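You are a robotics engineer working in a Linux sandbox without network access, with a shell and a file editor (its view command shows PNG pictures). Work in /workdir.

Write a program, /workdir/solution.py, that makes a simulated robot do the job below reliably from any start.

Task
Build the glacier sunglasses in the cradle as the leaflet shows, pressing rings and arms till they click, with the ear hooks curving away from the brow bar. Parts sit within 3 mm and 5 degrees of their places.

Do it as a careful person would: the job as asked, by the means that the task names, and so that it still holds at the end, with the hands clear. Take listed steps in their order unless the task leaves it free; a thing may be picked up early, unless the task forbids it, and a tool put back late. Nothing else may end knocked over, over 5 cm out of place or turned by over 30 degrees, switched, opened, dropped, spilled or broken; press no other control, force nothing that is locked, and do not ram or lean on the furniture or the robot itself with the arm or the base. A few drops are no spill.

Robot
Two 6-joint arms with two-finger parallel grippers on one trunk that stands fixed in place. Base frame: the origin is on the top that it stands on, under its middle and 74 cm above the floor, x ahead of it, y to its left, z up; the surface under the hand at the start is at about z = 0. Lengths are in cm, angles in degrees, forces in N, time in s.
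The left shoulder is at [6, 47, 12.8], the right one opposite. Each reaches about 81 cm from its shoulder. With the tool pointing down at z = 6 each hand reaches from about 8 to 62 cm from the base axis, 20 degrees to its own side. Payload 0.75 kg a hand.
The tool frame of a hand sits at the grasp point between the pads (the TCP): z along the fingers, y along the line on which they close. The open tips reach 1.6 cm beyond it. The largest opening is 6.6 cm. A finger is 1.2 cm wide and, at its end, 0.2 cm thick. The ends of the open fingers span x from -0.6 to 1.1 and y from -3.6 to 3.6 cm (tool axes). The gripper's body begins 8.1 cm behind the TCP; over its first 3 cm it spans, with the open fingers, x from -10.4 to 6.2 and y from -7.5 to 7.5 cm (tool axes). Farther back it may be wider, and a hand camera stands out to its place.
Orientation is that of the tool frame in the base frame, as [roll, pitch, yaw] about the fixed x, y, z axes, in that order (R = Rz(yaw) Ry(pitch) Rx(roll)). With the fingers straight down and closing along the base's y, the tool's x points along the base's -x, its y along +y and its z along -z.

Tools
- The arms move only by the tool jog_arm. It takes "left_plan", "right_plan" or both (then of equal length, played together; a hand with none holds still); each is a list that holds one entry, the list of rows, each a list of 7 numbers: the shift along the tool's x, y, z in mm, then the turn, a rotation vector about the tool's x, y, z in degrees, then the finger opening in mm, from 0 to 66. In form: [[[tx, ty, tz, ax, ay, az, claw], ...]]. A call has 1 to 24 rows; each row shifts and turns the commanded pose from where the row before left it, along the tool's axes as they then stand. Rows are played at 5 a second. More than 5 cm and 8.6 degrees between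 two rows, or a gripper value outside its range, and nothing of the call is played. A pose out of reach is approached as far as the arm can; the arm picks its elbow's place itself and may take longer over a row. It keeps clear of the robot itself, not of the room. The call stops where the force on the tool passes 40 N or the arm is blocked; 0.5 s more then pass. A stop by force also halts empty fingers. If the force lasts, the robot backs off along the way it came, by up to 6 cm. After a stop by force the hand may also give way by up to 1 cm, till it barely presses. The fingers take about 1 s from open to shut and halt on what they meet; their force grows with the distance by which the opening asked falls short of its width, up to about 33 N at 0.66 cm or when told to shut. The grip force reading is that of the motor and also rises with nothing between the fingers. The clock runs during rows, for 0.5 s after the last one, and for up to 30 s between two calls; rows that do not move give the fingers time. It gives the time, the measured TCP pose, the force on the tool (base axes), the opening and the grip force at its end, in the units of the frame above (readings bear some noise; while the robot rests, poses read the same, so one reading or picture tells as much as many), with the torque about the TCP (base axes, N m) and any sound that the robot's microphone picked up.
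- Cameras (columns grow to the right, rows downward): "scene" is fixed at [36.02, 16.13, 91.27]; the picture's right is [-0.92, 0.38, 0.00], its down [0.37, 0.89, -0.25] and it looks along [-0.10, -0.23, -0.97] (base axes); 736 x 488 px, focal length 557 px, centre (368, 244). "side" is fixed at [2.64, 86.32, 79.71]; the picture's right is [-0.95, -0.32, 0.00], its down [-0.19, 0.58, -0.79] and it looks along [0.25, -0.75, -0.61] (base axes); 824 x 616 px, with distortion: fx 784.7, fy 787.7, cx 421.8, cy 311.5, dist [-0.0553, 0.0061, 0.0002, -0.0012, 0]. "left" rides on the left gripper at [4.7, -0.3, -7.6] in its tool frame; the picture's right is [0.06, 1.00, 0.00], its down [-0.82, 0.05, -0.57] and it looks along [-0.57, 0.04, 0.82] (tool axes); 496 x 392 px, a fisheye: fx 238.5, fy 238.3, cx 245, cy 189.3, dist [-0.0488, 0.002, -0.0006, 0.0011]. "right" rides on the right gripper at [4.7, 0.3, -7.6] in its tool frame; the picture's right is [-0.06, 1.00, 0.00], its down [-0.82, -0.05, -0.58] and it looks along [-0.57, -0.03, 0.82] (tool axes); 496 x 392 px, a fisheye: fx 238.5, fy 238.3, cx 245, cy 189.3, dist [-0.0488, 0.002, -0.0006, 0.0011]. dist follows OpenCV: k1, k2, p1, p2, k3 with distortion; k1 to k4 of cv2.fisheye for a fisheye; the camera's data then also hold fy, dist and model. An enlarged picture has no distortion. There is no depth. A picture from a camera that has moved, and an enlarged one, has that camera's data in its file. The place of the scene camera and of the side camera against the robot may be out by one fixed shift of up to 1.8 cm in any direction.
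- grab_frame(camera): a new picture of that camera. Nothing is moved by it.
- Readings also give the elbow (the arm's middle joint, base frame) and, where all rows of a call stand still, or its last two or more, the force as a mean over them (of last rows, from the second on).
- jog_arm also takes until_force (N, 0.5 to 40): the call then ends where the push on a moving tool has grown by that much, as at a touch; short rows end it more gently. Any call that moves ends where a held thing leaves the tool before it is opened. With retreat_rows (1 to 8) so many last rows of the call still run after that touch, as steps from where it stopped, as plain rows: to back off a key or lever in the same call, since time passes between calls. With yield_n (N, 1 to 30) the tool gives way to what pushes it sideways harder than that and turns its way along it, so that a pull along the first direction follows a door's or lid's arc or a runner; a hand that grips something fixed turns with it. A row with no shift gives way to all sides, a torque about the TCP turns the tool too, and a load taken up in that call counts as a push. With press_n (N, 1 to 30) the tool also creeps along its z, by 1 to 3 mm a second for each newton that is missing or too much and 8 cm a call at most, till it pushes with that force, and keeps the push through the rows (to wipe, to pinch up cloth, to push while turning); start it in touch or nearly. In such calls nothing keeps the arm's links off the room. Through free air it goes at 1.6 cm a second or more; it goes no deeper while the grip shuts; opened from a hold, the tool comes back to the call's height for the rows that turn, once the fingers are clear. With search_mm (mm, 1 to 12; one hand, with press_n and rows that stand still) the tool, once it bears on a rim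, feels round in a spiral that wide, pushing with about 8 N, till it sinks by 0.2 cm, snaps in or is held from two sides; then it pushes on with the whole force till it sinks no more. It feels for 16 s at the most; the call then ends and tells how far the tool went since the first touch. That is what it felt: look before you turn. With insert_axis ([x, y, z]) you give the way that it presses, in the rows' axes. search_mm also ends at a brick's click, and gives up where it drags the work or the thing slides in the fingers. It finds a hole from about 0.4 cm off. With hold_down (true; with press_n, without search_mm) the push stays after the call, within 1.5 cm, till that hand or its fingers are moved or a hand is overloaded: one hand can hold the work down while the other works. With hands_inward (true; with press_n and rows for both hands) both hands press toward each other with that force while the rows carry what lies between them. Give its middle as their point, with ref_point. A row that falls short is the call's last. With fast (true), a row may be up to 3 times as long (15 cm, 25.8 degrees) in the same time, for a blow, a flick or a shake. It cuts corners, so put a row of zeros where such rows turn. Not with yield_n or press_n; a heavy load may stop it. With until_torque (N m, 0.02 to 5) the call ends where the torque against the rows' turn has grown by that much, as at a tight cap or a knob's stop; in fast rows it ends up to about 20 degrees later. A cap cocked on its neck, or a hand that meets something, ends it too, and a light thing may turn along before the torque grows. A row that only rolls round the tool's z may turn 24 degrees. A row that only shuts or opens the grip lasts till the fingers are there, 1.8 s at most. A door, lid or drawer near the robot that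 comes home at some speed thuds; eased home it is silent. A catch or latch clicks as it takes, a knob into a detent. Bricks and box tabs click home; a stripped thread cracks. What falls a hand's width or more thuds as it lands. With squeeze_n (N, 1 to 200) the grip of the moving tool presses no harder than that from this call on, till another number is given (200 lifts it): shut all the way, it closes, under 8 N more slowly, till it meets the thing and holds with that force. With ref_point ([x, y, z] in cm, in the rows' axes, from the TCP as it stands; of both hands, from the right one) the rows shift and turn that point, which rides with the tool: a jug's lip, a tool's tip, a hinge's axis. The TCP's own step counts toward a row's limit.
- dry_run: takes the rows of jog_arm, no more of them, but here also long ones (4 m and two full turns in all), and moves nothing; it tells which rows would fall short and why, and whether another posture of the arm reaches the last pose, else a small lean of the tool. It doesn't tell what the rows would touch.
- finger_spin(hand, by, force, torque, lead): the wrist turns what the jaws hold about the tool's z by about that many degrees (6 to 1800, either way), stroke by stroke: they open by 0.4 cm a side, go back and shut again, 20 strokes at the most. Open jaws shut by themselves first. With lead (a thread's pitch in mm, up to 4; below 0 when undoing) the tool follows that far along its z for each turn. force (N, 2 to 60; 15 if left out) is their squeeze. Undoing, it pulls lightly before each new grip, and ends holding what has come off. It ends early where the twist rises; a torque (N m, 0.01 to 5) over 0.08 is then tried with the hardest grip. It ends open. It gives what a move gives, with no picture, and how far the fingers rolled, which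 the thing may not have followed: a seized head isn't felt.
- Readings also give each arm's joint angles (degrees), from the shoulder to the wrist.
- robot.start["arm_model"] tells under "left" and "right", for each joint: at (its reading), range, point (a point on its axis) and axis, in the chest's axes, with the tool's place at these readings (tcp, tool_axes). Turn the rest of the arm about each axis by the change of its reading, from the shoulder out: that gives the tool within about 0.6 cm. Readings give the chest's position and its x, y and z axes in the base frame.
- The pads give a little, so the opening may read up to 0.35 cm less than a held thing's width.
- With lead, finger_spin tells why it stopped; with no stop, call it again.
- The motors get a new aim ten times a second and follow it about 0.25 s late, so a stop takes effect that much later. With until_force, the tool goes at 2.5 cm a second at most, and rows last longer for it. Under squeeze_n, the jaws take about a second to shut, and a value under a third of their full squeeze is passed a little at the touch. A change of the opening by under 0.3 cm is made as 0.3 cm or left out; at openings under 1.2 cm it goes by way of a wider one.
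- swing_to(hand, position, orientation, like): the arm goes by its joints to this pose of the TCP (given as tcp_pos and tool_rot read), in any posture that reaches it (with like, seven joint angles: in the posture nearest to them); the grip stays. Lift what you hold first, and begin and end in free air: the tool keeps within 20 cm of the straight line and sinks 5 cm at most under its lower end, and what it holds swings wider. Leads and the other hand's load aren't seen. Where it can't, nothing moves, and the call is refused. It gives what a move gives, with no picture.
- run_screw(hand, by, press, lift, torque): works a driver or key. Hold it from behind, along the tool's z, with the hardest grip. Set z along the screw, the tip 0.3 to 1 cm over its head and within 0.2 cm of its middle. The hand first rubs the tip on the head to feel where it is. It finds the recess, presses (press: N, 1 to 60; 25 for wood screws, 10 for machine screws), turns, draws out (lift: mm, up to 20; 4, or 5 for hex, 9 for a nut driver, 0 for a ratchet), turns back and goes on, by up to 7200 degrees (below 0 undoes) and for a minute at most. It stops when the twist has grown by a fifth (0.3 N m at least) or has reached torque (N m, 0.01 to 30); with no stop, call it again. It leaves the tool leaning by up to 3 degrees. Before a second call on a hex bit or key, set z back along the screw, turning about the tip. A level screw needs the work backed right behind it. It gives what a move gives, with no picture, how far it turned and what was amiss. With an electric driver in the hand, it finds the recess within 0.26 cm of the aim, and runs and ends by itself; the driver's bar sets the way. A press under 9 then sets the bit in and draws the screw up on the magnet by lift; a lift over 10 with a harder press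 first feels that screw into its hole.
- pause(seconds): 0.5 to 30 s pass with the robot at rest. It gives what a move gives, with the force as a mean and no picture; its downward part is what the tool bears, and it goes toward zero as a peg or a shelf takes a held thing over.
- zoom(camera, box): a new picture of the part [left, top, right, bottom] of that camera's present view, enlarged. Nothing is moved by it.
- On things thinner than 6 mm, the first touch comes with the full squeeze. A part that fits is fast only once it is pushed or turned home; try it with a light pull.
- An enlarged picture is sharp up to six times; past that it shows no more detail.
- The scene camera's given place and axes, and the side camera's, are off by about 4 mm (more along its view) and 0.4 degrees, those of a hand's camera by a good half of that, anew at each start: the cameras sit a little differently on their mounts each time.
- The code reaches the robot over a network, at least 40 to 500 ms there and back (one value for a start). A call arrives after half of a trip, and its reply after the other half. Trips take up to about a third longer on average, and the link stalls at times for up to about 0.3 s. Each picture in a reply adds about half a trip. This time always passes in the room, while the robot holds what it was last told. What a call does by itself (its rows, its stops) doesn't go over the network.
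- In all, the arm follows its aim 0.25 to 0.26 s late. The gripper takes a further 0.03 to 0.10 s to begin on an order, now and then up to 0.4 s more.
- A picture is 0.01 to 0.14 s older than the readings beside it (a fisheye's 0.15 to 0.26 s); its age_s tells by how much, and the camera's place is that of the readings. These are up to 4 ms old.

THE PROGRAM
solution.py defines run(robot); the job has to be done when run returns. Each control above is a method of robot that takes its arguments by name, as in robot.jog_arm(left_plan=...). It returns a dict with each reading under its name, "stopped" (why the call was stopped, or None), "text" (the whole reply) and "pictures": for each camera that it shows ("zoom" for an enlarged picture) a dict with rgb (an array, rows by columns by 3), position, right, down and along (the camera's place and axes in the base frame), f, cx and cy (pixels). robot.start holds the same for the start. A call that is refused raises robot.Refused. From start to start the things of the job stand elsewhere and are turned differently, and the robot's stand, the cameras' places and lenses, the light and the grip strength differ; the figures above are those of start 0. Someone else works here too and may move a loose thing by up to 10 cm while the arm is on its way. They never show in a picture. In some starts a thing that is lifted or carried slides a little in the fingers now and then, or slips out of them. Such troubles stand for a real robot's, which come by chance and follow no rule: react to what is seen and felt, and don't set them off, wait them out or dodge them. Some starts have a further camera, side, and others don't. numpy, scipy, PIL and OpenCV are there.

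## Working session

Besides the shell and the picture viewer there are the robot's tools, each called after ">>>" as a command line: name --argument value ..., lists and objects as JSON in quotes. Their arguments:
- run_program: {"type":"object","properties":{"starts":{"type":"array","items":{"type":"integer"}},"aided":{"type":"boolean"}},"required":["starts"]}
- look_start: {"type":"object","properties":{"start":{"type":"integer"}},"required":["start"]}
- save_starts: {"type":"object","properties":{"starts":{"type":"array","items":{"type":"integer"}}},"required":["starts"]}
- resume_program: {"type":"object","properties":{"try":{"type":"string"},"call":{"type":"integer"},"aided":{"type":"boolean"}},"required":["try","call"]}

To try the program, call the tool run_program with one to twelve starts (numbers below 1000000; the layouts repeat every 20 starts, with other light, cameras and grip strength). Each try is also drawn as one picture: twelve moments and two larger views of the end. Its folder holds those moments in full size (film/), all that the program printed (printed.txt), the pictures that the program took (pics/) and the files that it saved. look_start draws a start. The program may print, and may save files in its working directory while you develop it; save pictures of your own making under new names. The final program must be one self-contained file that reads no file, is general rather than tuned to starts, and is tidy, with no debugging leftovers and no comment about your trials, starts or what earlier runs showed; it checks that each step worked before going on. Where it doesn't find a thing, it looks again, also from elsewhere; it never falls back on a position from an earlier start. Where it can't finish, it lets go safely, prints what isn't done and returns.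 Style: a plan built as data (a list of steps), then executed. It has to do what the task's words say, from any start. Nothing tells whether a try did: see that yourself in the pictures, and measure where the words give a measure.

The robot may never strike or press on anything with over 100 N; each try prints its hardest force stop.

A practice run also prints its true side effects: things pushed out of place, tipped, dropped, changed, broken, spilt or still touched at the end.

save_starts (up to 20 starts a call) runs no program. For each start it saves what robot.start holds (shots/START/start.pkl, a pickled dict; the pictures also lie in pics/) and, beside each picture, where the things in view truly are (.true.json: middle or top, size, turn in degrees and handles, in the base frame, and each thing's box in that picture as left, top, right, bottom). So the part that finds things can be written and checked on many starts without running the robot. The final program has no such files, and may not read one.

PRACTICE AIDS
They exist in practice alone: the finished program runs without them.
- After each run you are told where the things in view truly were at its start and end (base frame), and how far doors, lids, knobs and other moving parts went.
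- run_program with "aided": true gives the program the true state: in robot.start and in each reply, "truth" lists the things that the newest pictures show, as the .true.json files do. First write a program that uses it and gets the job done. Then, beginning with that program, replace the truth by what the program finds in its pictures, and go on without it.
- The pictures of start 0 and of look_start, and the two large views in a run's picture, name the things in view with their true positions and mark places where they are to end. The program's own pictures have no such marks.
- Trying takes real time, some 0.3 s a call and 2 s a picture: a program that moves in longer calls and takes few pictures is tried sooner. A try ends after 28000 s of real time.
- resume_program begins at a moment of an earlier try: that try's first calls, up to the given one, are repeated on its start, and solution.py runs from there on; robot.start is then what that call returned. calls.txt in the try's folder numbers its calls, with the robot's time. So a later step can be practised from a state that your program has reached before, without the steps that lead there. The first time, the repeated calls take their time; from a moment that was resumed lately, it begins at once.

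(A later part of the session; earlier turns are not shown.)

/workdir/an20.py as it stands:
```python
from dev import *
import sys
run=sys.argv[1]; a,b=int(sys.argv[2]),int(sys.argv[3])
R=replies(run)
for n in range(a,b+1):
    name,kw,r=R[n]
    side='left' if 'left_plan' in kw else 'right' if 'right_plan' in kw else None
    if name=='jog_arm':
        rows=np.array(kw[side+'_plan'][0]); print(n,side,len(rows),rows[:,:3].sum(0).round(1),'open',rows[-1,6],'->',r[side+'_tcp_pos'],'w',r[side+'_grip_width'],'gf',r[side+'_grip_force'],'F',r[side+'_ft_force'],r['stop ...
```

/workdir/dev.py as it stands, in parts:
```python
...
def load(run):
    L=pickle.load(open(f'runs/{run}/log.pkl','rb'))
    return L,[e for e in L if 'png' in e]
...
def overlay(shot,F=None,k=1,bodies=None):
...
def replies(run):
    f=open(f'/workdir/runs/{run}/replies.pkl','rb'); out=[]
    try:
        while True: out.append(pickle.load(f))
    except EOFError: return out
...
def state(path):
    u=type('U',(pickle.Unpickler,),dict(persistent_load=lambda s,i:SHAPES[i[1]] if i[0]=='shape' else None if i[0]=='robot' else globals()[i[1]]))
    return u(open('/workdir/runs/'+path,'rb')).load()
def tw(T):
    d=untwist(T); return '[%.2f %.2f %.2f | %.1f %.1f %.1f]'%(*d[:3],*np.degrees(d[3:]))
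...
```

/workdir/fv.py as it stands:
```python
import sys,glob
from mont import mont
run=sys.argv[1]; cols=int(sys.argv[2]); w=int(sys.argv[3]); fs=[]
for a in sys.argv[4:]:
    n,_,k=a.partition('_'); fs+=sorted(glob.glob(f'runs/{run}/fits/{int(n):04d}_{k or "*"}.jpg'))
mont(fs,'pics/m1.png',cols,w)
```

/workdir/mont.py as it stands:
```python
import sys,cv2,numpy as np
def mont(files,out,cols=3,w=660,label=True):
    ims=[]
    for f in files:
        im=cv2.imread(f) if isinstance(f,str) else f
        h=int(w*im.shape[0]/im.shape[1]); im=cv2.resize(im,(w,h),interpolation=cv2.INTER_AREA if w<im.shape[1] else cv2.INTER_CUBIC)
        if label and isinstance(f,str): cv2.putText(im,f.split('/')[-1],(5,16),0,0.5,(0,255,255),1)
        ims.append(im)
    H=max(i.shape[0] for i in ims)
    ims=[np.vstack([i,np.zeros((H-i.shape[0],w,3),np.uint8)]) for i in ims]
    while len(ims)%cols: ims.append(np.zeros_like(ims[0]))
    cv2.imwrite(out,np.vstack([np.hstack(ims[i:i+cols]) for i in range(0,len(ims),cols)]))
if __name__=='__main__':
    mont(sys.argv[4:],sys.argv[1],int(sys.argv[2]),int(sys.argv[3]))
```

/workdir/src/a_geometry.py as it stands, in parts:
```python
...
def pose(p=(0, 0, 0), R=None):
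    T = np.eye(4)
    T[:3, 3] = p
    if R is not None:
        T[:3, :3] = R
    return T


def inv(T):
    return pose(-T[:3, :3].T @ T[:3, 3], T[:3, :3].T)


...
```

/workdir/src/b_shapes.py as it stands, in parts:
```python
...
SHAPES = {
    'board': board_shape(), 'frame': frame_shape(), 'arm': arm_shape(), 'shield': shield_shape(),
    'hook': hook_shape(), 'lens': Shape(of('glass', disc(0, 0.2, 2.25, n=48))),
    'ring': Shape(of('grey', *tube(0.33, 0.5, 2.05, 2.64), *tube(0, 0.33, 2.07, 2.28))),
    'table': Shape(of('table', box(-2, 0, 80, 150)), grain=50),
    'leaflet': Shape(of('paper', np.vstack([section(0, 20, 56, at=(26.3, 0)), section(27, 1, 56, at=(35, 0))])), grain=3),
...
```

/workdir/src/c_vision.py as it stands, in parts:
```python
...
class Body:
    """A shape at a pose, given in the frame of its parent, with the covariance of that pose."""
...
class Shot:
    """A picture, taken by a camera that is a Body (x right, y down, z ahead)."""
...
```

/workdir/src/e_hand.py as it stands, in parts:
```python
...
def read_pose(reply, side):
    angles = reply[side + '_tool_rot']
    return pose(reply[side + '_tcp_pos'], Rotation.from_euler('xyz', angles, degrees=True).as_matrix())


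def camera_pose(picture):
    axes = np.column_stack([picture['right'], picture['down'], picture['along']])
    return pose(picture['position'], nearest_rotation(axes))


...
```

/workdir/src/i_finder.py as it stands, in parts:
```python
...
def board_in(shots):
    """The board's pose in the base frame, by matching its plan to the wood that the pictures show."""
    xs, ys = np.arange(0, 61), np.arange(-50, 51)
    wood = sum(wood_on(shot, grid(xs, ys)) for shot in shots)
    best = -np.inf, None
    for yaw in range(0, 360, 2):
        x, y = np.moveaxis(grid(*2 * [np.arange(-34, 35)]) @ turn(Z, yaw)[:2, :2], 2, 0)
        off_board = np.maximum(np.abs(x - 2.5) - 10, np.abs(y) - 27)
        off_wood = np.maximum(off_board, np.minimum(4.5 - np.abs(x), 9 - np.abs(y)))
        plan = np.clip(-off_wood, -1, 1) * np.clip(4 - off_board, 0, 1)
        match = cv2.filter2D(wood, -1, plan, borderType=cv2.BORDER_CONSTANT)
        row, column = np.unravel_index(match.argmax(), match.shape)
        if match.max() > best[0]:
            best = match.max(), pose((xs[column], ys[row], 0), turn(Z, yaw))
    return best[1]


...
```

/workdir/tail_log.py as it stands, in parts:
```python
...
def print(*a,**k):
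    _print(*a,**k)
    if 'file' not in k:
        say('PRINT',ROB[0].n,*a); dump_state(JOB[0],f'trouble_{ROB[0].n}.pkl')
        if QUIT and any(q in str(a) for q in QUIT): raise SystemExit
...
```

```bash
cd /workdir && python fv.py 015_start18 3 520 536 573 610_1 610_0; grep -v "cand\|look@" runs/015_start18/dev.txt | awk '/#### left ring/{p=1} p' | cut -c1-170 | sed -n 12,50p; python an20.py 015_start18 570 578
```

```text
 =examine@558 True [-2.02 -13.52 1.61 | -0.5 -0.2 -101.9] TRUE -2.0 -13.5 1.9 yaw 0 tilt 0 ERR -0.0 -0.0 -0.0
#### left ring @558 t=1008
 =first_leg@558 ring 0.3 right w5.3/0 goal
grip@558 ring [-2.02 -13.52 1.61 | -0.5 -0.2 -101.9]
 =behold@566 ring [-1.99 -13.50 1.70 | -0.0 0.1 -101.6] TRUE -2.0 -13.5 1.9 yaw 0 tilt 0 ERR 0.0 0.0 0.1
 =behold@572 ring [-1.99 -13.50 1.72 | 0.4 0.4 -101.2] TRUE -2.0 -13.5 1.9 yaw 0 tilt 0 ERR 0.0 -0.0 0.1
 =advance@575 -1.0 0.29 True F5 w6.45 c0
PRINT 578 left ring: the fingers did not close on the ring
search@580 ring missed 0
examine@580 ring [ -1.99 -13.5    1.97]
 =examine@596 True [-2.01 -13.52 1.61 | -1.1 -0.4 -101.1] TRUE -2.0 -13.5 1.9 yaw 0 tilt 0 ERR -0.0 -0.0 -0.0
#### left ring @596 t=1074
 =first_leg@596 ring 0.3 right w5.3/0 goal
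grip@596 ring [-2.01 -13.52 1.61 | -1.1 -0.4 -101.1]
 =behold@603 ring [-2.00 -13.50 1.70 | -0.2 0.2 -101.1] TRUE -2.0 -13.5 1.9 yaw 0 tilt 0 ERR 0.0 0.0 0.1
 =behold@609 ring [-2.00 -13.50 1.69 | -0.0 0.2 -101.1] TRUE -2.0 -13.5 1.9 yaw 0 tilt 0 ERR 0.0 -0.0 0.0
 =advance@612 -1.0 0.30 True F3 w6.45 c0
PRINT 615 left ring: the fingers did not close on the ring
search@617 ring missed 0
examine@617 ring [ -2.   -13.5    1.94]
 =examine@633 True [-2.01 -13.52 1.61 | -0.9 -0.4 -101.0] TRUE -2.0 -13.5 1.9 yaw 0 tilt 0 ERR -0.0 -0.0 -0.0
#### left ring @633 t=1137
 =first_leg@633 ring 0.3 right w5.3/0 goal
grip@633 ring [-2.01 -13.52 1.61 | -0.9 -0.4 -101.0]
 =behold@639 ring [-2.03 -13.60 1.69 | 0.0 -0.3 -101.0] TRUE -2.0 -13.5 1.9 yaw 0 tilt 0 ERR -0.0 -0.1 0.0
 =behold@644 ring [-2.04 -13.62 1.68 | 0.2 -0.6 -101.1] TRUE -2.0 -13.5 1.9 yaw 0 tilt 0 ERR -0.0 -0.1 0.0
 =advance@647 -1.0 0.29 True F5 w6.51 c0
PRINT 650 left ring: the fingers did not close on the ring
search@652 ring missed 0
examine@652 ring [ -2.04 -13.62   1.93]
 =examine@669 True [-2.00 -13.54 1.61 | -1.1 -1.1 -101.1] TRUE -2.0 -13.5 1.9 yaw 0 tilt 0 ERR -0.0 -0.0 -0.0
#### left ring @669 t=1194
 =first_leg@669 ring 0.3 right w5.3/0 goal
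grip@669 ring [-2.00 -13.54 1.61 | -1.1 -1.1 -101.1]
 =behold@674 ring [-2.03 -13.58 1.67 | -0.0 -0.4 -101.1] TRUE -2.0 -13.5 1.9 yaw 0 tilt 0 ERR -0.0 -0.1 0.0
 =behold@681 ring [-2.04 -13.60 1.67 | 0.1 -0.3 -101.1] TRUE -2.0 -13.5 1.9 yaw 0 tilt 0 ERR -0.0 -0.1 0.0
 =advance@686 -1.0 0.19 True F4 w6.51 c0
PRINT 689 left ring: the fingers did not close on the ring
search@691 ring missed 0
573 right 16 [-0.3 -0.8 11.1] open 64.80000000000001 -> [31.44, -18.62, 5.24] w 6.45 gf 0.0 F [1.0, 0.6, 4.7]  []
574 right 4 [0.  0.1 2.5] open 64.80000000000001 -> [31.48, -18.6, 5.06] w 6.45 gf 0.1 F [2.2, 1.8, 3.3]  []
575 right 2 [0.  0.  1.2] open 64.80000000000001 -> [31.5, -18.52, 4.88] w 6.45 gf 0.1 F [1.1, 1.3, 5.0]  []
576 right 2 [0. 0. 0.] open 0.0 -> [31.44, -18.61, 4.65] w 0.0 gf 5.7 F [0.4, 0.6, 1.8]  []
578 right 2 [0. 0. 0.] open 64.80000000000001 -> [31.42, -18.63, 4.63] w 6.45 gf 0.0 F [0.7, 0.8, 1.2]  []
```

View /workdir/pics/m1.png

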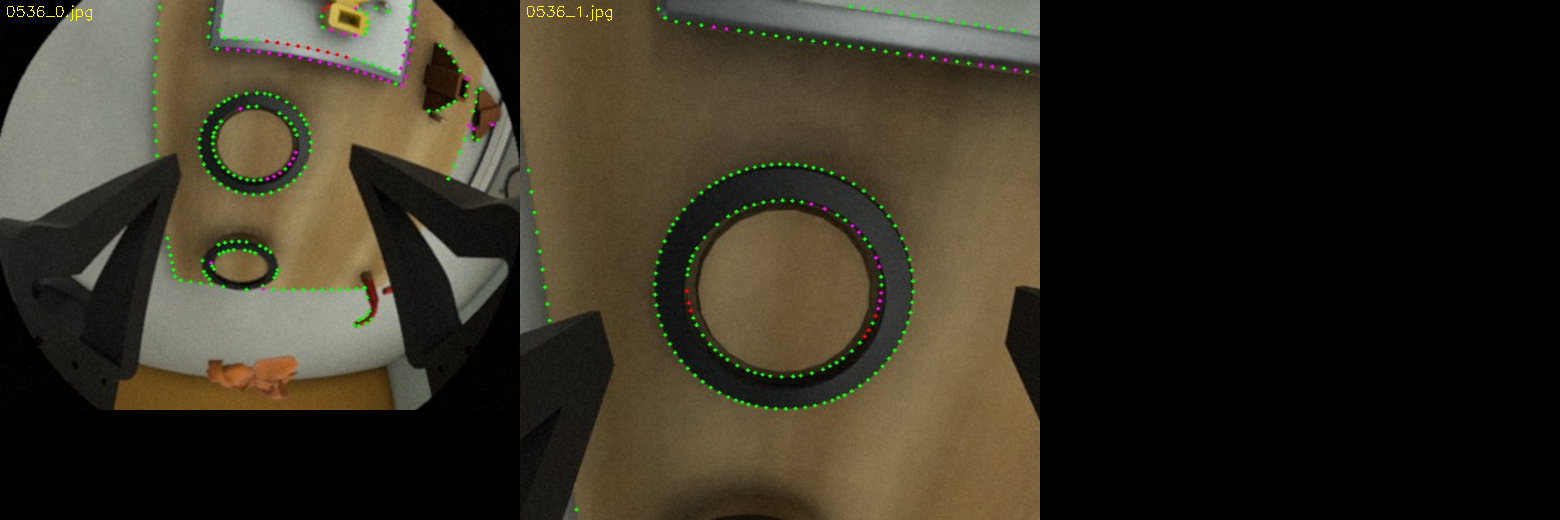

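```bash
cd /workdir && cat > an21.py <<'E'
from dev import *
for run in sorted(glob.glob('runs/015_start*')):
    f=sorted(glob.glob(run+'/state_*.pkl'),key=os.path.getmtime)[0]
    j=state(f[5:]); R=replies(run[5:]); st=R[0]
    out=[]
    for h in j.scene.hands:
        told=inv(read_pose(st,h.side))@camera_pose(st['pictures'][h.side])
        out.append(h.side[0]+tw(inv(told)@h.camera.local)+' '+str(h.camera.local[:3,3].round(2))+str(told[:3,3].round(2)))
    print(run[9:],*out)
E
python an21.py; ls runs/015_start18/pics | head -30
```

```text
start0 l[-0.05 0.46 -0.03 | -0.2 -0.0 -0.3] [ 4.44 -0.33 -7.83][ 4.8  -0.3  -7.54] r[0.35 0.16 0.48 | -0.1 -0.1 0.1] [ 4.44  0.53 -7.35][ 4.87  0.2  -7.64]
start1 l[0.05 0.19 -0.10 | -0.0 -0.0 -0.0] [ 4.54 -0.31 -7.68][ 4.63 -0.36 -7.5 ] r[0.20 -0.02 0.08 | 0.0 -0.1 0.0] [ 4.54  0.38 -7.57][ 4.58  0.18 -7.64]
start11 l[0.08 0.17 0.18 | -0.0 0.3 -0.0] [ 4.36 -0.22 -7.5 ][ 4.6  -0.32 -7.55] r[0.05 0.11 0.04 | -0.2 -0.0 0.2] [ 4.47  0.32 -7.64][ 4.58  0.27 -7.62]
start13 l[-0.29 0.19 0.32 | -0.1 0.2 -0.0] [ 4.4  -0.44 -7.39][ 4.76 -0.17 -7.54] r[-0.00 0.23 0.57 | -0.1 0.1 0.1] [ 4.34  0.36 -7.34][ 4.85  0.39 -7.67]
start18 l[-0.14 0.43 0.09 | -0.4 0.0 -0.2] [ 4.24 -0.35 -7.7 ][ 4.65 -0.23 -7.53] r[-0.10 0.13 -0.55 | -0.0 0.2 -0.0] [ 4.86  0.35 -8.15][ 4.64  0.44 -7.63]
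start2 l[-0.16 0.44 -0.22 | -0.2 0.0 -0.3] [ 4.54 -0.39 -7.99][ 4.79 -0.24 -7.56] r[0.11 0.18 0.09 | -0.2 -0.1 0.2] [ 4.61  0.4  -7.66][ 4.82  0.31 -7.62]
start4 l[-0.06 0.37 0.25 | -0.2 0.1 -0.1] [ 4.38 -0.35 -7.51][ 4.82 -0.32 -7.51] r[0.09 0.25 0.36 | -0.2 -0.2 0.0] [ 4.47  0.24 -7.5 ][ 4.88  0.17 -7.65]
start5 l[0.27 0.18 -0.07 | -0.0 0.1 -0.3] [ 4.53 -0.06 -7.68][ 4.61 -0.33 -7.52] r[-0.13 0.11 0.03 | -0.1 -0.1 0.1] [ 4.46  0.14 -7.67][ 4.55  0.27 -7.63]
start6 l[0.23 0.37 0.10 | -0.2 0.1 -0.1] [ 4.42 -0.07 -7.68][ 4.77 -0.32 -7.55] r[0.05 0.05 -0.21 | 0.1 -0.0 0.1] [ 4.84  0.24 -7.82][ 4.76  0.19 -7.62]
start9 l[-0.12 -0.05 -0.03 | -0.0 0.1 -0.3] [ 4.76 -0.3  -7.55][ 4.71 -0.18 -7.55] r[-0.17 0.23 -0.13 | -0.1 -0.1 -0.0] [ 4.64  0.24 -7.87][ 4.75  0.41 -7.64]
000_left.json
000_left.png
000_right.json
000_right.png
000_scene.json
000_scene.png
000_side.json
000_side.png
001_scene.json
001_scene.png
003_left.json
003_left.png
004_right.json
004_right.png
006_left.json
006_left.png
008_right.json
008_right.png
014_zoom.json
014_zoom.png
018_zoom.json
018_zoom.png
021_left.json
021_left.png
027_zoom.json
027_zoom.png
031_zoom.json
031_zoom.png
034_right.json
034_right.png
```

```bash
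cd /workdir && cat > an22.py <<'E'
from dev import *
import sys
ims=[]
for run,side in [('015_start18','right'),('015_start13','right'),('015_start2','left')]:
    f=sorted(glob.glob('runs/'+run+'/state_*.pkl'),key=os.path.getmtime)[0]
    j=state(f[5:]); R=replies(run)
    h=[h for h in j.scene.hands if h.side==side][0]
    zs=[n for n in range(1,45) if R[n][0]=='zoom' and R[n][1]['camera']==side][:2]
    for n in zs:
        p=dict(R[n][2]['pictures']['zoom'],rgb=cv2.imread(f'runs/{run}/pics/{n:03d}_zoom.png')[:,:,::-1])
        w=R[n-1][2][side+'_grip_width']
        cam=Body('c',None,h.camera.local); s=Shot(p,cam)
        fs=[Body('f',SHAPES[k],pose((0,sg*w/2,0))) for k,sg in(('finger+',1),('finger-',-1))]
        s.rgb=np.clip(s.rgb*1.6,0,255)
        ims.append(overlay(s,None,1,fs)); print(run,n,w)
cv2.imwrite('pics/m1.png',np.hstack([np.vstack(ims[k:k+2]) for k in(0,2,4)]))
E
python an22.py
```

```text
[ WARN:0@0.472] global loadsave.cpp:275 findDecoder imread_('runs/015_start18/pics/024_zoom.png'): can't open/read file: check file path/integrity
Traceback (most recent call last):
  File "/workdir/an22.py", line 10, in <module>
    p=dict(R[n][2]['pictures']['zoom'],rgb=cv2.imread(f'runs/{run}/pics/{n:03d}_zoom.png')[:,:,::-1])
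                                           ~~~~~~~~~~~~~~~~~~~~~~~~~~~~~~~~~~~~~~~~~~~~~~~^^^^^^^^^^
TypeError: 'NoneType' object is not subscriptable
```

View /workdir/pics/m1.png

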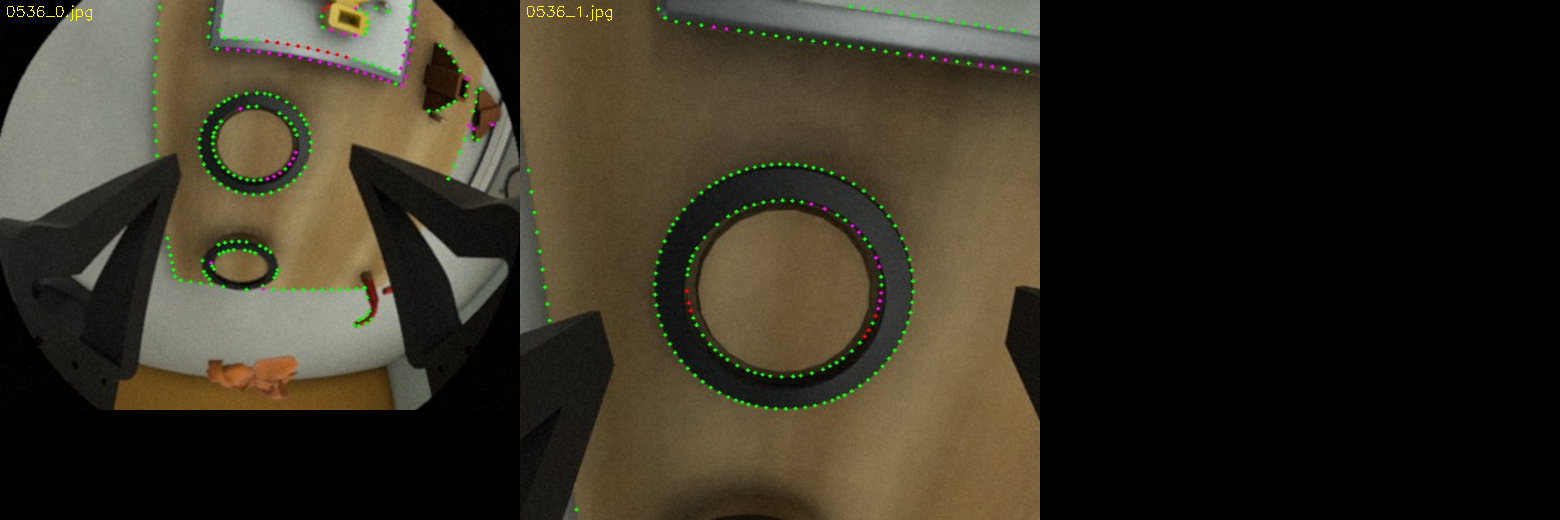

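```bash
cd /workdir && cat >> dev.py <<'E'
def pictures(run):
    """call number -> picture (with rgb), for zoom calls and grab_frame calls"""
    R=replies(run); fs=sorted(f for f in glob.glob(f'runs/{run}/pics/*.png') if not os.path.basename(f).startswith('000'))
    fs.sort(key=lambda f:int(os.path.basename(f).split('_')[0]))
    ns=[n for n in range(1,len(R)) if R[n][0] in('zoom','grab_frame')]
    return R,dict(zip(ns,fs))
def picture(R,F,n):
    p=list(R[n][2]['pictures'].values())[0]; return dict(p,rgb=cv2.imread(F[n])[:,:,::-1])
E
cat > an22.py <<'E'
from dev import *
import sys
ims=[]
for run,side in [('015_start18','right'),('015_start13','right'),('015_start2','left')]:
    f=sorted(glob.glob('runs/'+run+'/state_*.pkl'),key=os.path.getmtime)[0]
    j=state(f[5:]); R,F=pictures(run)
    h=[h for h in j.scene.hands if h.side==side][0]
    zs=[n for n in range(1,45) if R[n][0]=='zoom' and R[n][1]['camera']==side][:2]
    for n in zs:
        p=picture(R,F,n)
        w=R[n-1][2][side+'_grip_width']
        cam=Body('c',None,h.camera.local); s=Shot(p,cam)
        fs=[Body('f',SHAPES[k],pose((0,sg*w/2,0))) for k,sg in(('finger+',1),('finger-',-1))]
        s.rgb=np.clip(s.rgb*1.6,0,255)
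        ims.append(overlay(s,None,1,fs)); print(run,n,w,F[n][-14:])
cv2.imwrite('pics/m1.png',np.hstack([np.vstack(ims[k:k+2]) for k in(0,2,4)]))
E
python an22.py
```

```text
015_start18 24 6.6 s/027_zoom.png
015_start18 27 1.56 s/031_zoom.png
015_start13 24 6.6 s/028_zoom.png
015_start13 27 1.63 s/032_zoom.png
015_start2 13 6.6 s/015_zoom.png
015_start2 16 1.59 s/018_zoom.png
```

View /workdir/pics/m1.png

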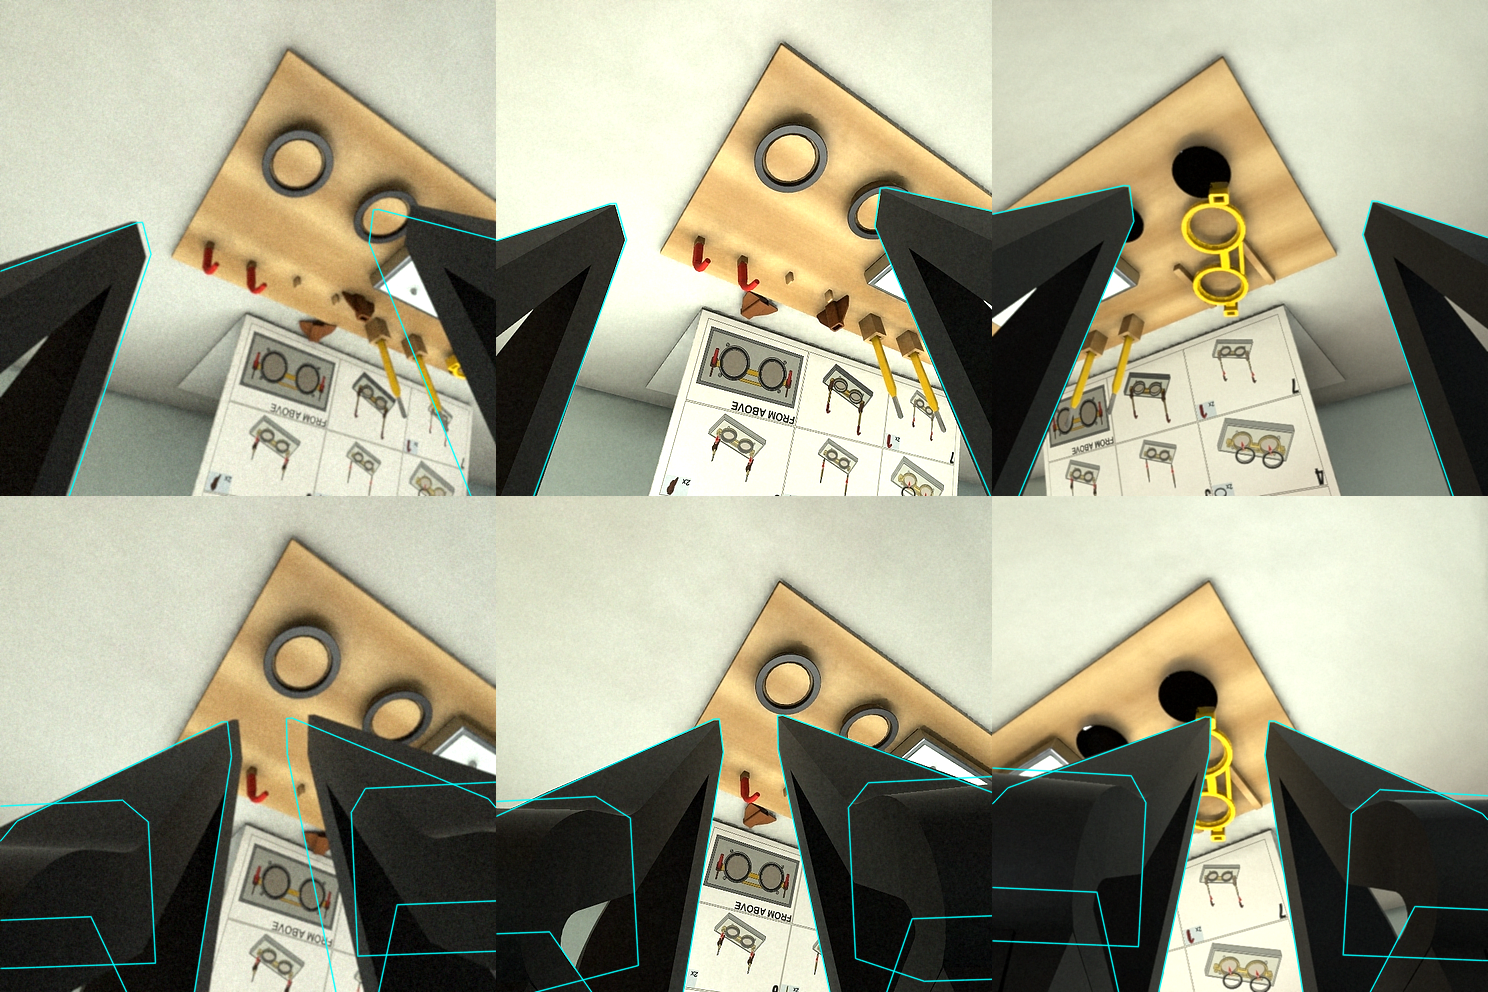

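```bash
cd /workdir && python an20.py 015_start2 226 243 | cut -c1-150;  grep -v "cand" runs/015_start1/dev.txt | awk '/#### .* lens/{p=1} p' | cut -c1-170 | head -42 | grep -v "look@"; python fv.py 015_start2 3 520 222 238 243
```

```text
226 left 3 [-0.1  0.1  1.6] open 57.0 -> [31.3, 12.7, 3.58] w 5.7 gf 0.0 F [0.9, -0.8, 3.3]  []
227 left 2 [0. 0. 0.] open 0.0 -> [31.26, 12.74, 3.42] w 4.44 gf 15.6 F [-0.5, -1.2, 4.5]  []
229 left 3 [ 0.5 -0.4 -7. ] open 0.0 -> [31.14, 12.94, 3.42] w 4.44 gf 15.6 F [-1.4, 0.7, -2.5]  []
230 left 3 [-0.9 -0.1 -7. ] open 0.0 -> [31.03, 13.04, 3.7] w 4.44 gf 16.5 F [0.0, -1.6, -3.7]  []
231 left 3 [-1.7  0.4 -7. ] open 0.0 -> [31.17, 12.83, 4.3] w 4.44 gf 15.9 F [2.7, -3.8, -5.2]  []
232 left 2 [-0.5  0.2 -2.8] open 0.0 -> [31.18, 12.85, 4.41] w 4.44 gf 16.9 F [0.8, -1.7, -6.2]  []
233 left 3 [ 0.3 -0.4 -7. ] open 0.0 -> [31.23, 12.78, 5.08] w 4.44 gf 16.4 F [0.4, -0.9, -7.3]  []
234 left 3 [ 0.8 -0.5 -7. ] open 0.0 -> [31.27, 12.72, 5.8] w 4.44 gf 16.3 F [0.6, -0.6, -6.9]  []
235 left 2 [ 1.1 -0.5 -2.7] open 0.0 -> [31.25, 12.75, 6.26] w 4.44 gf 16.4 F [4.4, -5.4, -5.1]  []
239 left 3 [  1.   -1.8 -17.3] open 0.0 -> [31.11, 12.96, 7.86] w 4.44 gf 16.0 F [1.7, -2.0, -6.9]  []
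240 left 7 [-96.1  -3.8 -14.4] open 0.0 -> [34.15, 3.52, 9.51] w 4.44 gf 16.2 F [-9.9, 14.9, -2.9]  []
#### left lens @204 t=346
 =first_leg@204 lens 0.7 left w4.5/0 goal
 =first_leg@204 lens 0.7 left w4.5/0 goal
 =first_leg@204 lens 0.7 left w4.5/0 goal
grip@206 lens [-2.01 21.53 1.80 | -0.6 -0.0 -0.0]
PRINT 212 left lens: the lens is not where it was
search@213 lens missed 1
examine@213 lens [-1.16 21.63  1.86]
 =examine@228 False [-1.35 22.09 1.31 | -29.0 -2.0 112.8] TRUE -2.0 12.5 1.9 yaw 0 tilt 0 ERR 0.6 9.6 -0.5
examine@236 lens [-1.53 12.13  1.04]
 =examine@253 True [-0.99 9.28 2.81 | 1.9 -1.9 -170.7] TRUE -1.0 9.3 2.9 yaw -55 tilt 1 ERR 0.0 -0.0 0.0
#### left lens @253 t=434
 =first_leg@253 lens 1.4 left w4.5/12 goal
grip@253 lens [-0.99 9.28 2.81 | 1.9 -1.9 -170.7]
 =behold@259 lens [-1.02 9.30 2.74 | 3.0 -0.1 -170.6] TRUE -1.0 9.3 2.9 yaw -55 tilt 1 ERR -0.0 -0.0 -0.1
 =behold@267 lens [-1.01 9.30 2.75 | 3.3 0.4 -170.4] TRUE -1.0 9.3 2.9 yaw -55 tilt 1 ERR -0.0 -0.0 -0.0
 =advance@269 -1.0 0.22 True F4 w5.68 c0
 =grip@271 [-0.02 -0.02 0.06 | 0.1 0.4 -0.1] F3 w4.44 c0
 =advance@275 1.0 1.00 True F-7 w4.44 c0
 =advance@278 1.0 1.50 True F-8 w4.44 c0
 =behold@281 lens [-0.01 0.00 -0.09 | 0.2 3.2 -0.0] TRUE -1.0 9.1 5.7 yaw -55 tilt 3 ERR -0.0 0.2 0.0
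 =behold@285 lens [-0.02 -0.00 -0.07 | 0.4 3.1 -0.5] TRUE -0.2 3.6 6.6 yaw -64 tilt 1 ERR 0.1 0.1 0.1
 =behold@294 lens [-0.04 0.00 -0.00 | 0.9 2.5 -0.5] TRUE -0.4 3.4 5.2 yaw -63 tilt 4 ERR 0.0 0.0 0.1
 =behold@304 lens [-0.03 0.01 -0.03 | 1.1 2.9 -0.5] TRUE -0.5 3.2 3.3 yaw -60 tilt 6 ERR 0.0 -0.0 0.0
PRINT 304 left lens: the frame is not where it was
 =advance@310 1.0 1.50 True F-6 w4.44 c0
```

View /workdir/pics/m1.png

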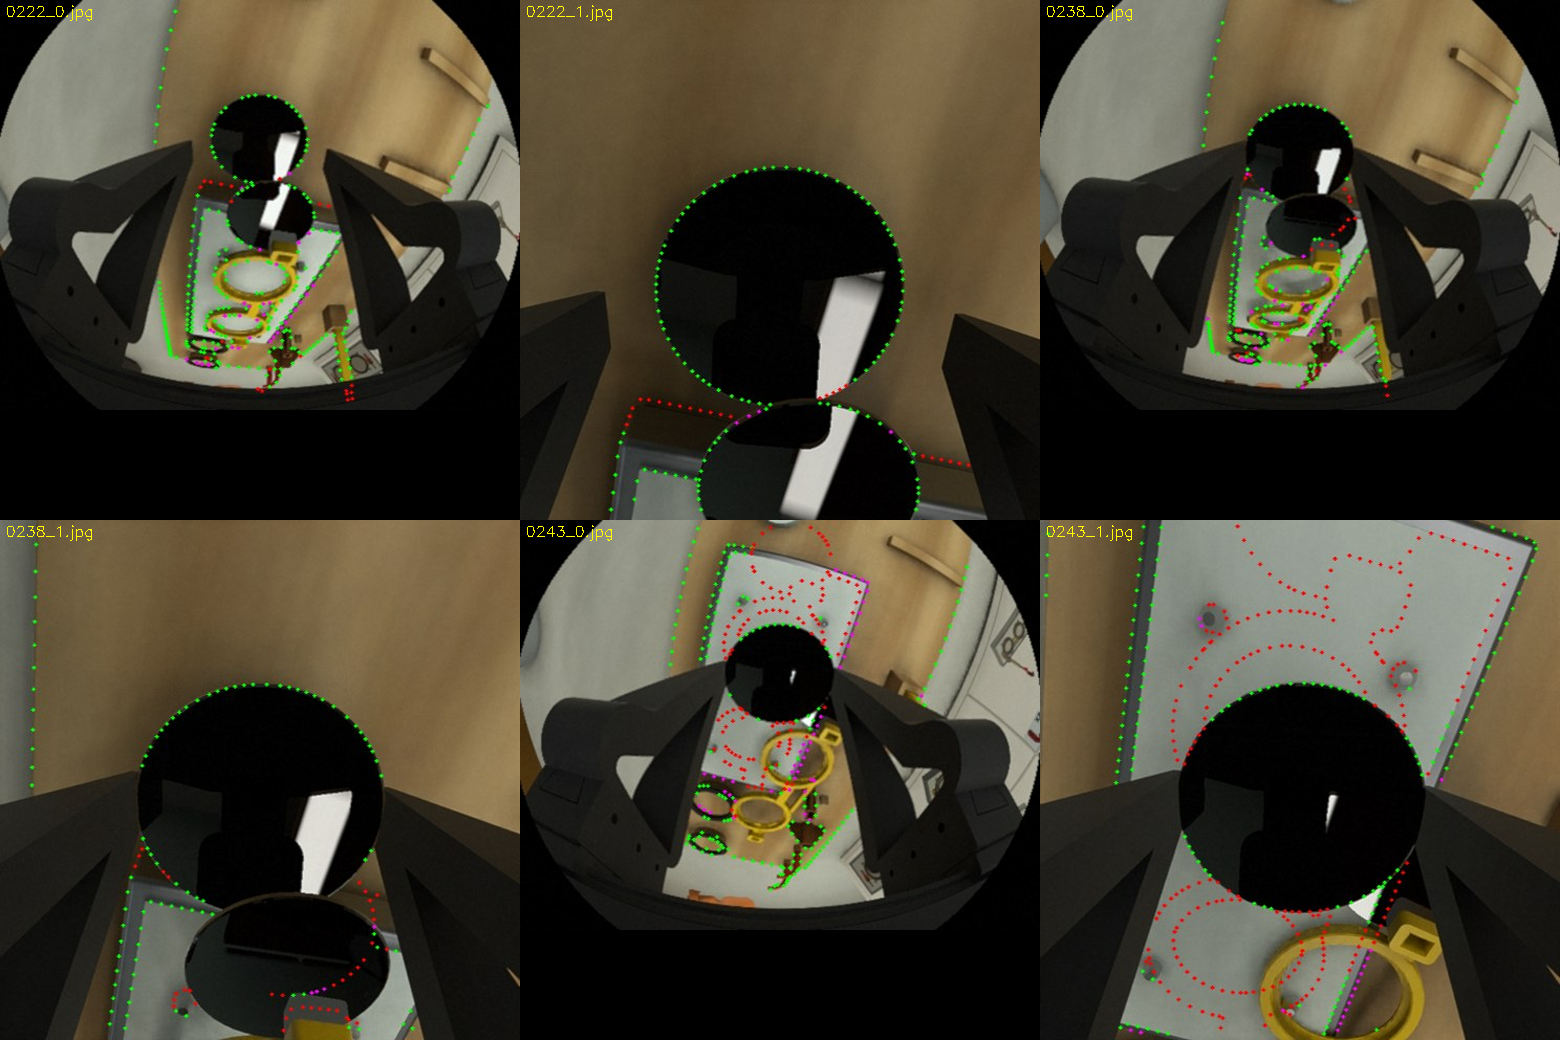

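```bash
cd /workdir && grep -v "cand" runs/015_start2/dev.txt | awk '/#### .* lens/{exit} 1' | grep "look@\|^grip\|=grip\|let_go" | cut -c1-190 | tail -22; grep -c . runs/015_start1/dev.txt; grep "look@\(28[15]\|294\|304\)" runs/015_start1/dev.txt | cut -c1-200
```

```text
  look@92 t=144 0.3s r[0.03 -0.01 -0.01 | -0.1 -0.1 -0.0] bo89/101 ri25/27 ho28/28 ho14/14 sh45/55
  look@97 t=155 0.2s r[0.24 0.08 -0.12 | -0.2 0.3 0.3] bo41/51 ri24/25 ri31/34 ar26/32 sh15/17
  look@100 t=156 0.3s r[0.02 -0.00 -0.00 | -0.1 -0.0 -0.1] bo82/92 ri23/27 ri33/33 ar24/30 ho38/42 ho11/14 sh49/54
grip@102 frame [5.89 17.52 1.63 | -0.0 1.0 60.9]
  look@108 t=175 0.3s l[0.47 -0.14 0.06 | 0.1 0.0 0.1] bo129/168 le24/24 le34/34 fr211/248
  look@114 t=186 0.3s l[0.00 -0.02 0.01 | 0.1 -0.1 0.0] bo106/141 le16/16 le31/31 fr224/264
 =grip@118 [-0.09 0.02 0.08 | 0.1 0.0 0.2] F3 w5.43 c0
  look@126 t=203 0.3s l[0.09 -0.04 -0.02 | -0.1 0.1 0.1] bo97/141 le19/19 le1/20 fr233/279
  look@131 t=216 0.5s l[0.25 -0.17 0.00 | -0.1 0.0 -0.0] bo196/260 le5/23 le0/18 ar26/30 fr238/275
  look@140 t=232 1.0s l[-0.01 0.07 0.05 | 0.3 -0.1 -0.0] r[0.21 0.05 -0.09 | 0.2 0.2 -0.1] bo435/578 le15/22 le0/13 ar39/40 ar15/17 fr500/611 ri21/24 sh8/10 sh10/10
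  look@148 t=248 2.8s l[-0.01 -0.00 0.02 | 0.1 0.0 -0.0] r[0.01 -0.02 0.01 | 0.0 -0.1 -0.0] bo349/451 le13/26 le0/13 ar33/35 fr513/616 ri26/32 ar15/16 sh8/10 sh9/10
let_go@154 left
  look@169 t=274 2.6s l[0.04 -0.03 -0.02 | -0.0 0.0 0.0] r[-0.00 0.02 0.05 | 0.1 -0.0 0.0] bo486/649 le30/52 le0/25 ar55/59 ar36/41 fr364/408 ri25/31 sh15/17 sh9/10
  look@175 t=291 0.2s l[0.23 0.03 -0.07 | -0.1 0.1 0.0] bo45/72 ar12/13 ar11/12
  look@178 t=292 0.3s l[0.05 -0.03 -0.07 | -0.1 0.1 0.0] bo112/137 le11/22 ar12/13 ar11/12
  look@183 t=302 0.1s l[0.22 -0.09 0.04 | 0.0 0.0 -0.1] bo63/89 le14/17 fr13/17
  look@186 t=304 0.2s l[0.03 0.01 -0.03 | 0.1 -0.0 0.1] bo149/182 le13/17 fr9/17
  look@194 t=320 0.4s l[0.16 0.06 -0.06 | -0.0 0.2 0.0] r[0.15 -0.02 -0.05 | 0.1 0.2 -0.1] bo129/232 le11/16 ri36/42 ri21/29 ho13/13 ho9/10 fr98/118 sh15/15 sh11/13
  look@200 t=336 0.2s l[0.16 0.02 -0.04 | 0.0 0.0 0.1] bo85/119 le17/20 fr61/74
  look@203 t=337 0.3s l[0.03 -0.03 0.05 | 0.0 -0.2 -0.1] bo128/225 le66/81 fr62/77
  look@208 t=349 0.2s l[0.32 -0.14 -0.04 | 0.1 -0.2 0.0] bo87/123 le12/15 ri12/16 fr48/66
  look@211 t=350 0.3s l[0.01 -0.02 0.00 | -0.0 0.0 -0.0] bo155/251 le47/64 ri13/15 fr54/90
833
  look@281 t=483 1.4s l[0.02 0.09 -0.01 | 0.2 -0.0 -0.2] bo143/250 le65/65 ri8/15 ri11/11 fr9/169 le60/79
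  look@285 t=487 1.8s l[-0.10 0.13 0.03 | 0.4 -0.1 0.2] bo234/356 ri36/64 ri10/15 ar19/20 fr13/184 sh15/20 le61/80
  look@294 t=504 2.9s l[0.01 0.02 0.01 | 0.2 0.0 0.1] r[0.04 -0.24 -0.05 | -0.4 -0.1 0.0] bo430/599 ri31/53 ri7/17 ar50/54 fr18/177 sh16/20 le91/117 le19/21 ar13/14
  look@304 t=530 3.0s l[-0.06 0.13 0.04 | 0.3 -0.1 0.1] r[-0.03 -0.01 0.01 | 0.1 0.1 0.1] bo313/521 ri21/30 ri5/13 ar32/36 fr49/230 sh14/14 le76/135 le7/19 ar14/14
```

```bash
cd /workdir && python fv.py 015_start2 3 520 114 126 131_0 169_0
```

```text
(no output)
```

View /workdir/pics/m1.png

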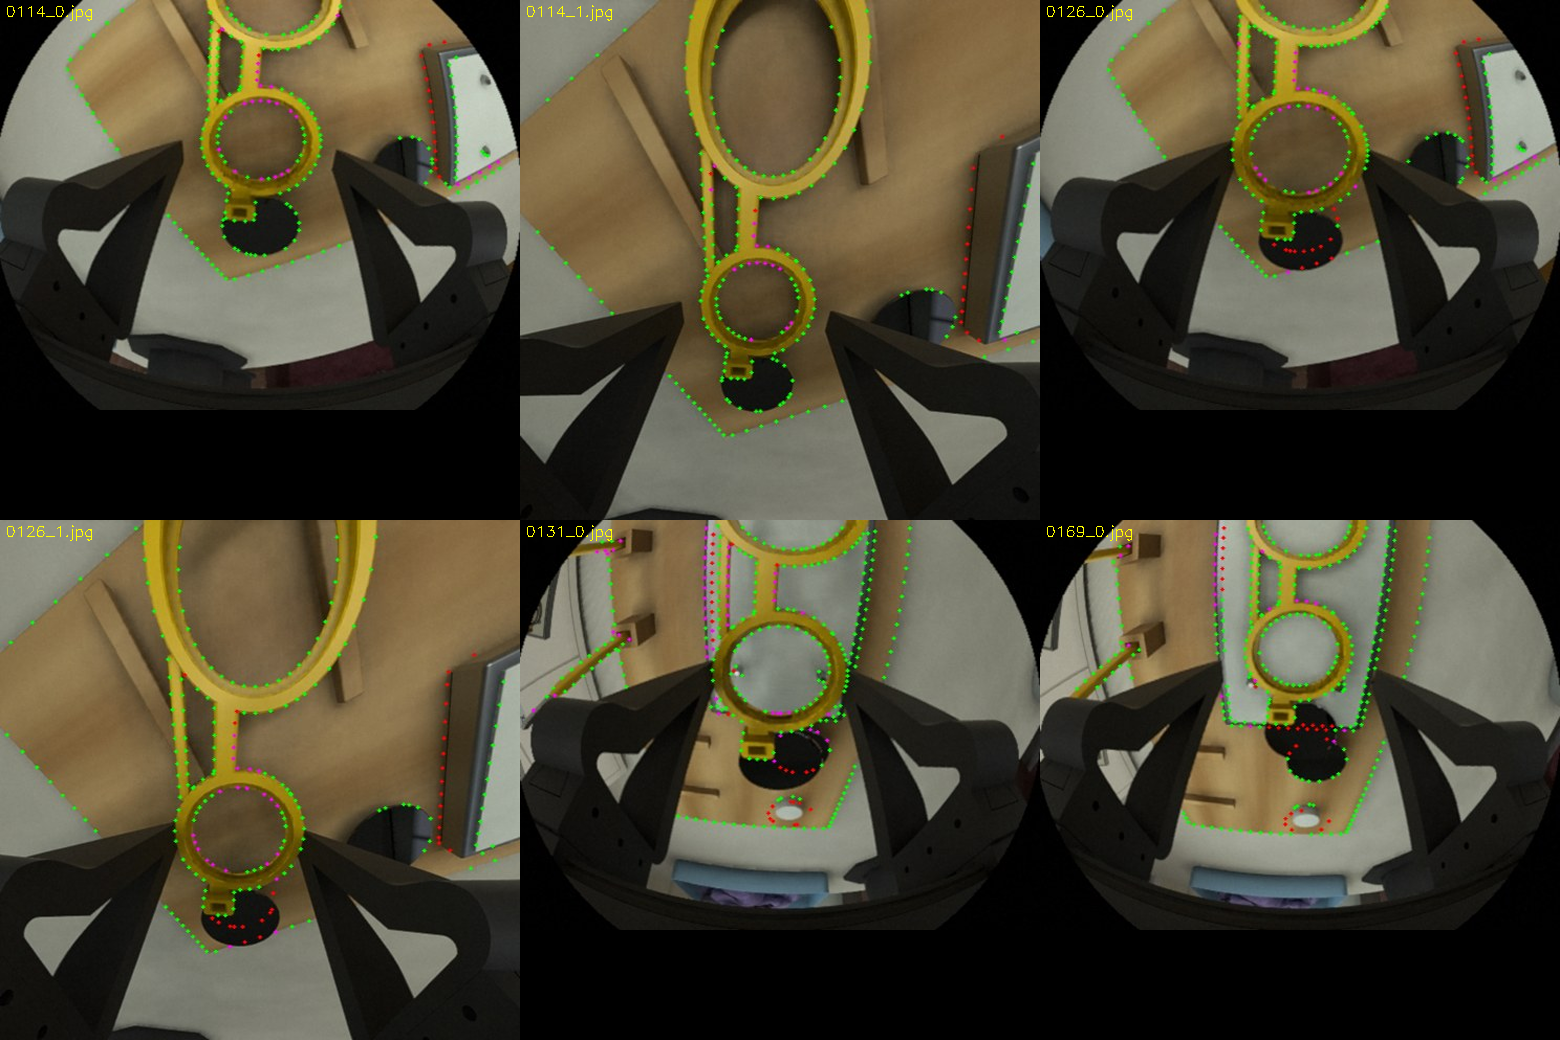

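```bash
cd /workdir && ls shots | tr '\n' ' '; ls shots/2 shots/2/pics; python - <<'E'
import json,glob,numpy as np
for s in range(20):
    T={}
    for f in glob.glob(f'shots/{s}/pics/*.true.json'):
        d=json.load(open(f)); d=d if isinstance(d,list) else d.get('things',d)
        for t in d: T[(t['name'],tuple(t['centre']))]=t
    L=list(T.values()); c=[t for t in L if t['name']=='frame cradle'][0]; fr=[t for t in L if t['name']=='glacier frame'][0]
    o=np.array([*c['centre'][:2],0]); a=np.radians(fr['yaw']+90); R=np.array([[np.cos(a),-np.sin(a)],[np.sin(a),np.cos(a)]])
    p=np.array(fr['centre'])-o
    socks=[p[:2]+R@(0.8,sg*7.05) for sg in(1,-1)]
    le=[np.array(t['centre'])-o for t in L if t['name']=='dark lens']
    print(s,'frame',p.round(1),round(fr['yaw']+90),'tilt',fr.get('tilt'),'lens',[(l.round(1).tolist(),round(min(np.linalg.norm(l[:2]-k) for k in socks),1)) for l in le],[t.get('tilt') for t in L if t['name']=='dark lens'])
E
```

```text
0 1 10 11 12 13 14 15 16 17 18 19 2 3 4 5 6 7 8 9 shots/2:
pics
start.pkl

shots/2/pics:
000_left.json
000_left.png
000_left.true.json
000_right.json
000_right.png
000_right.true.json
000_scene.json
000_scene.png
000_scene.true.json
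000_side.json
000_side.png
000_side.true.json
0 frame [ 8.5 16.5  2.1] 0 tilt 0 lens [([-2.0, 21.5, 1.9], np.float64(11.5)), ([-2.0, 12.5, 1.9], np.float64(11.7))] [0, 0]
1 frame [ 6.2 17.   2.2] 56 tilt 2 lens [([-2.0, 21.5, 1.9], np.float64(2.8)), ([-2.0, 12.5, 1.9], np.float64(9.5))] [1, 0]
2 frame [ 5.9 17.5  2.1] 61 tilt 2 lens [([-2.0, 21.5, 2.0], np.float64(2.1)), ([-2.0, 12.5, 1.9], np.float64(9.4))] [2, 0]
3 frame [ 5.8 21.5  2. ] 180 tilt 8 lens [([-2.0, 21.5, 1.9], np.float64(9.9)), ([-2.0, 12.5, 1.9], np.float64(7.3))] [0, 0]
4 frame [ 8.3 18.4  2.1] -15 tilt 0 lens [([-2.0, 21.5, 1.9], np.float64(13.4)), ([-2.0, 12.5, 1.9], np.float64(9.3))] [0, 0]
5 frame [ 8.5 16.5  2.1] 0 tilt 0 lens [([-2.0, 21.5, 1.9], np.float64(11.5)), ([-2.0, 12.5, 1.9], np.float64(11.7))] [0, 0]
6 frame [ 7.5 21.8  1.9] 158 tilt 8 lens [([-2.0, 21.5, 1.9], np.float64(8.5)), ([-2.0, 12.5, 1.9], np.float64(6.8))] [0, 0]
7 frame [ 5.5 19.   2.1] 34 tilt 0 lens [([-2.0, 21.5, 1.9], np.float64(5.7)), ([-2.0, 12.5, 1.9], np.float64(12.2))] [0, 0]
8 frame [ 7.5 21.   2. ] -15 tilt 8 lens [([-2.0, 21.5, 1.9], np.float64(11.3)), ([-2.0, 12.5, 1.9], np.float64(8.6))] [0, 0]
9 frame [ 8.5 16.5  2.1] 0 tilt 0 lens [([-2.0, 21.5, 1.9], np.float64(11.5)), ([-2.0, 12.5, 1.9], np.float64(11.7))] [0, 0]
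10 frame [ 8.5 16.5  2.1] 0 tilt 0 lens [([-2.0, 21.5, 1.9], np.float64(11.5)), ([-2.0, 12.5, 1.9], np.float64(11.7))] [0, 0]
11 frame [ 9.4 22.   1.9] -5 tilt 8 lens [([-2.0, 21.5, 1.9], np.float64(13.3)), ([-2.0, 12.5, 1.9], np.float64(11.8))] [0, 0]
12 frame [ 8.5 16.5  2.1] 0 tilt 0 lens [([-2.0, 21.5, 1.9], np.float64(11.5)), ([-2.0, 12.5, 1.9], np.float64(11.7))] [0, 0]
13 frame [ 6.6 19.4  2. ] -72 tilt 13 lens [([-2.0, 21.5, 1.9], np.float64(5.5)), ([-2.0, 12.5, 1.9], np.float64(4.5))] [0, 0]
14 frame [ 8.6 19.2  2.1] 203 tilt 0 lens [([-2.0, 21.5, 1.9], np.float64(8.1)), ([-2.0, 12.5, 1.9], np.float64(12.6))] [0, 0]
15 frame [ 8.5 16.5  2.1] 0 tilt 0 lens [([-2.0, 21.5, 1.9], np.float64(11.5)), ([-2.0, 12.5, 1.9], np.float64(11.7))] [0, 0]
16 frame [ 7.3 18.7  2.1] 151 tilt 0 lens [([-2.0, 21.5, 1.9], np.float64(10.0)), ([-2.0, 12.5, 1.9], np.float64(5.2))] [0, 0]
17 frame [ 6.2 19.7  2.1] -76 tilt 15 lens [([-2.0, 21.5, 1.9], np.float64(4.6)), ([-2.0, 12.5, 1.9], np.float64(5.0))] [0, 0]
18 frame [ 8.5 16.5  2.1] 0 tilt 0 lens [([-2.0, 21.5, 1.9], np.float64(11.5)), ([-2.0, 12.5, 1.9], np.float64(11.7))] [0, 0]
19 frame [ 5.9 21.7  1.9] 199 tilt 8 lens [([-2.0, 21.5, 1.9], np.float64(8.2)), ([-2.0, 12.5, 1.9], np.float64(9.7))] [0, 0]
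```

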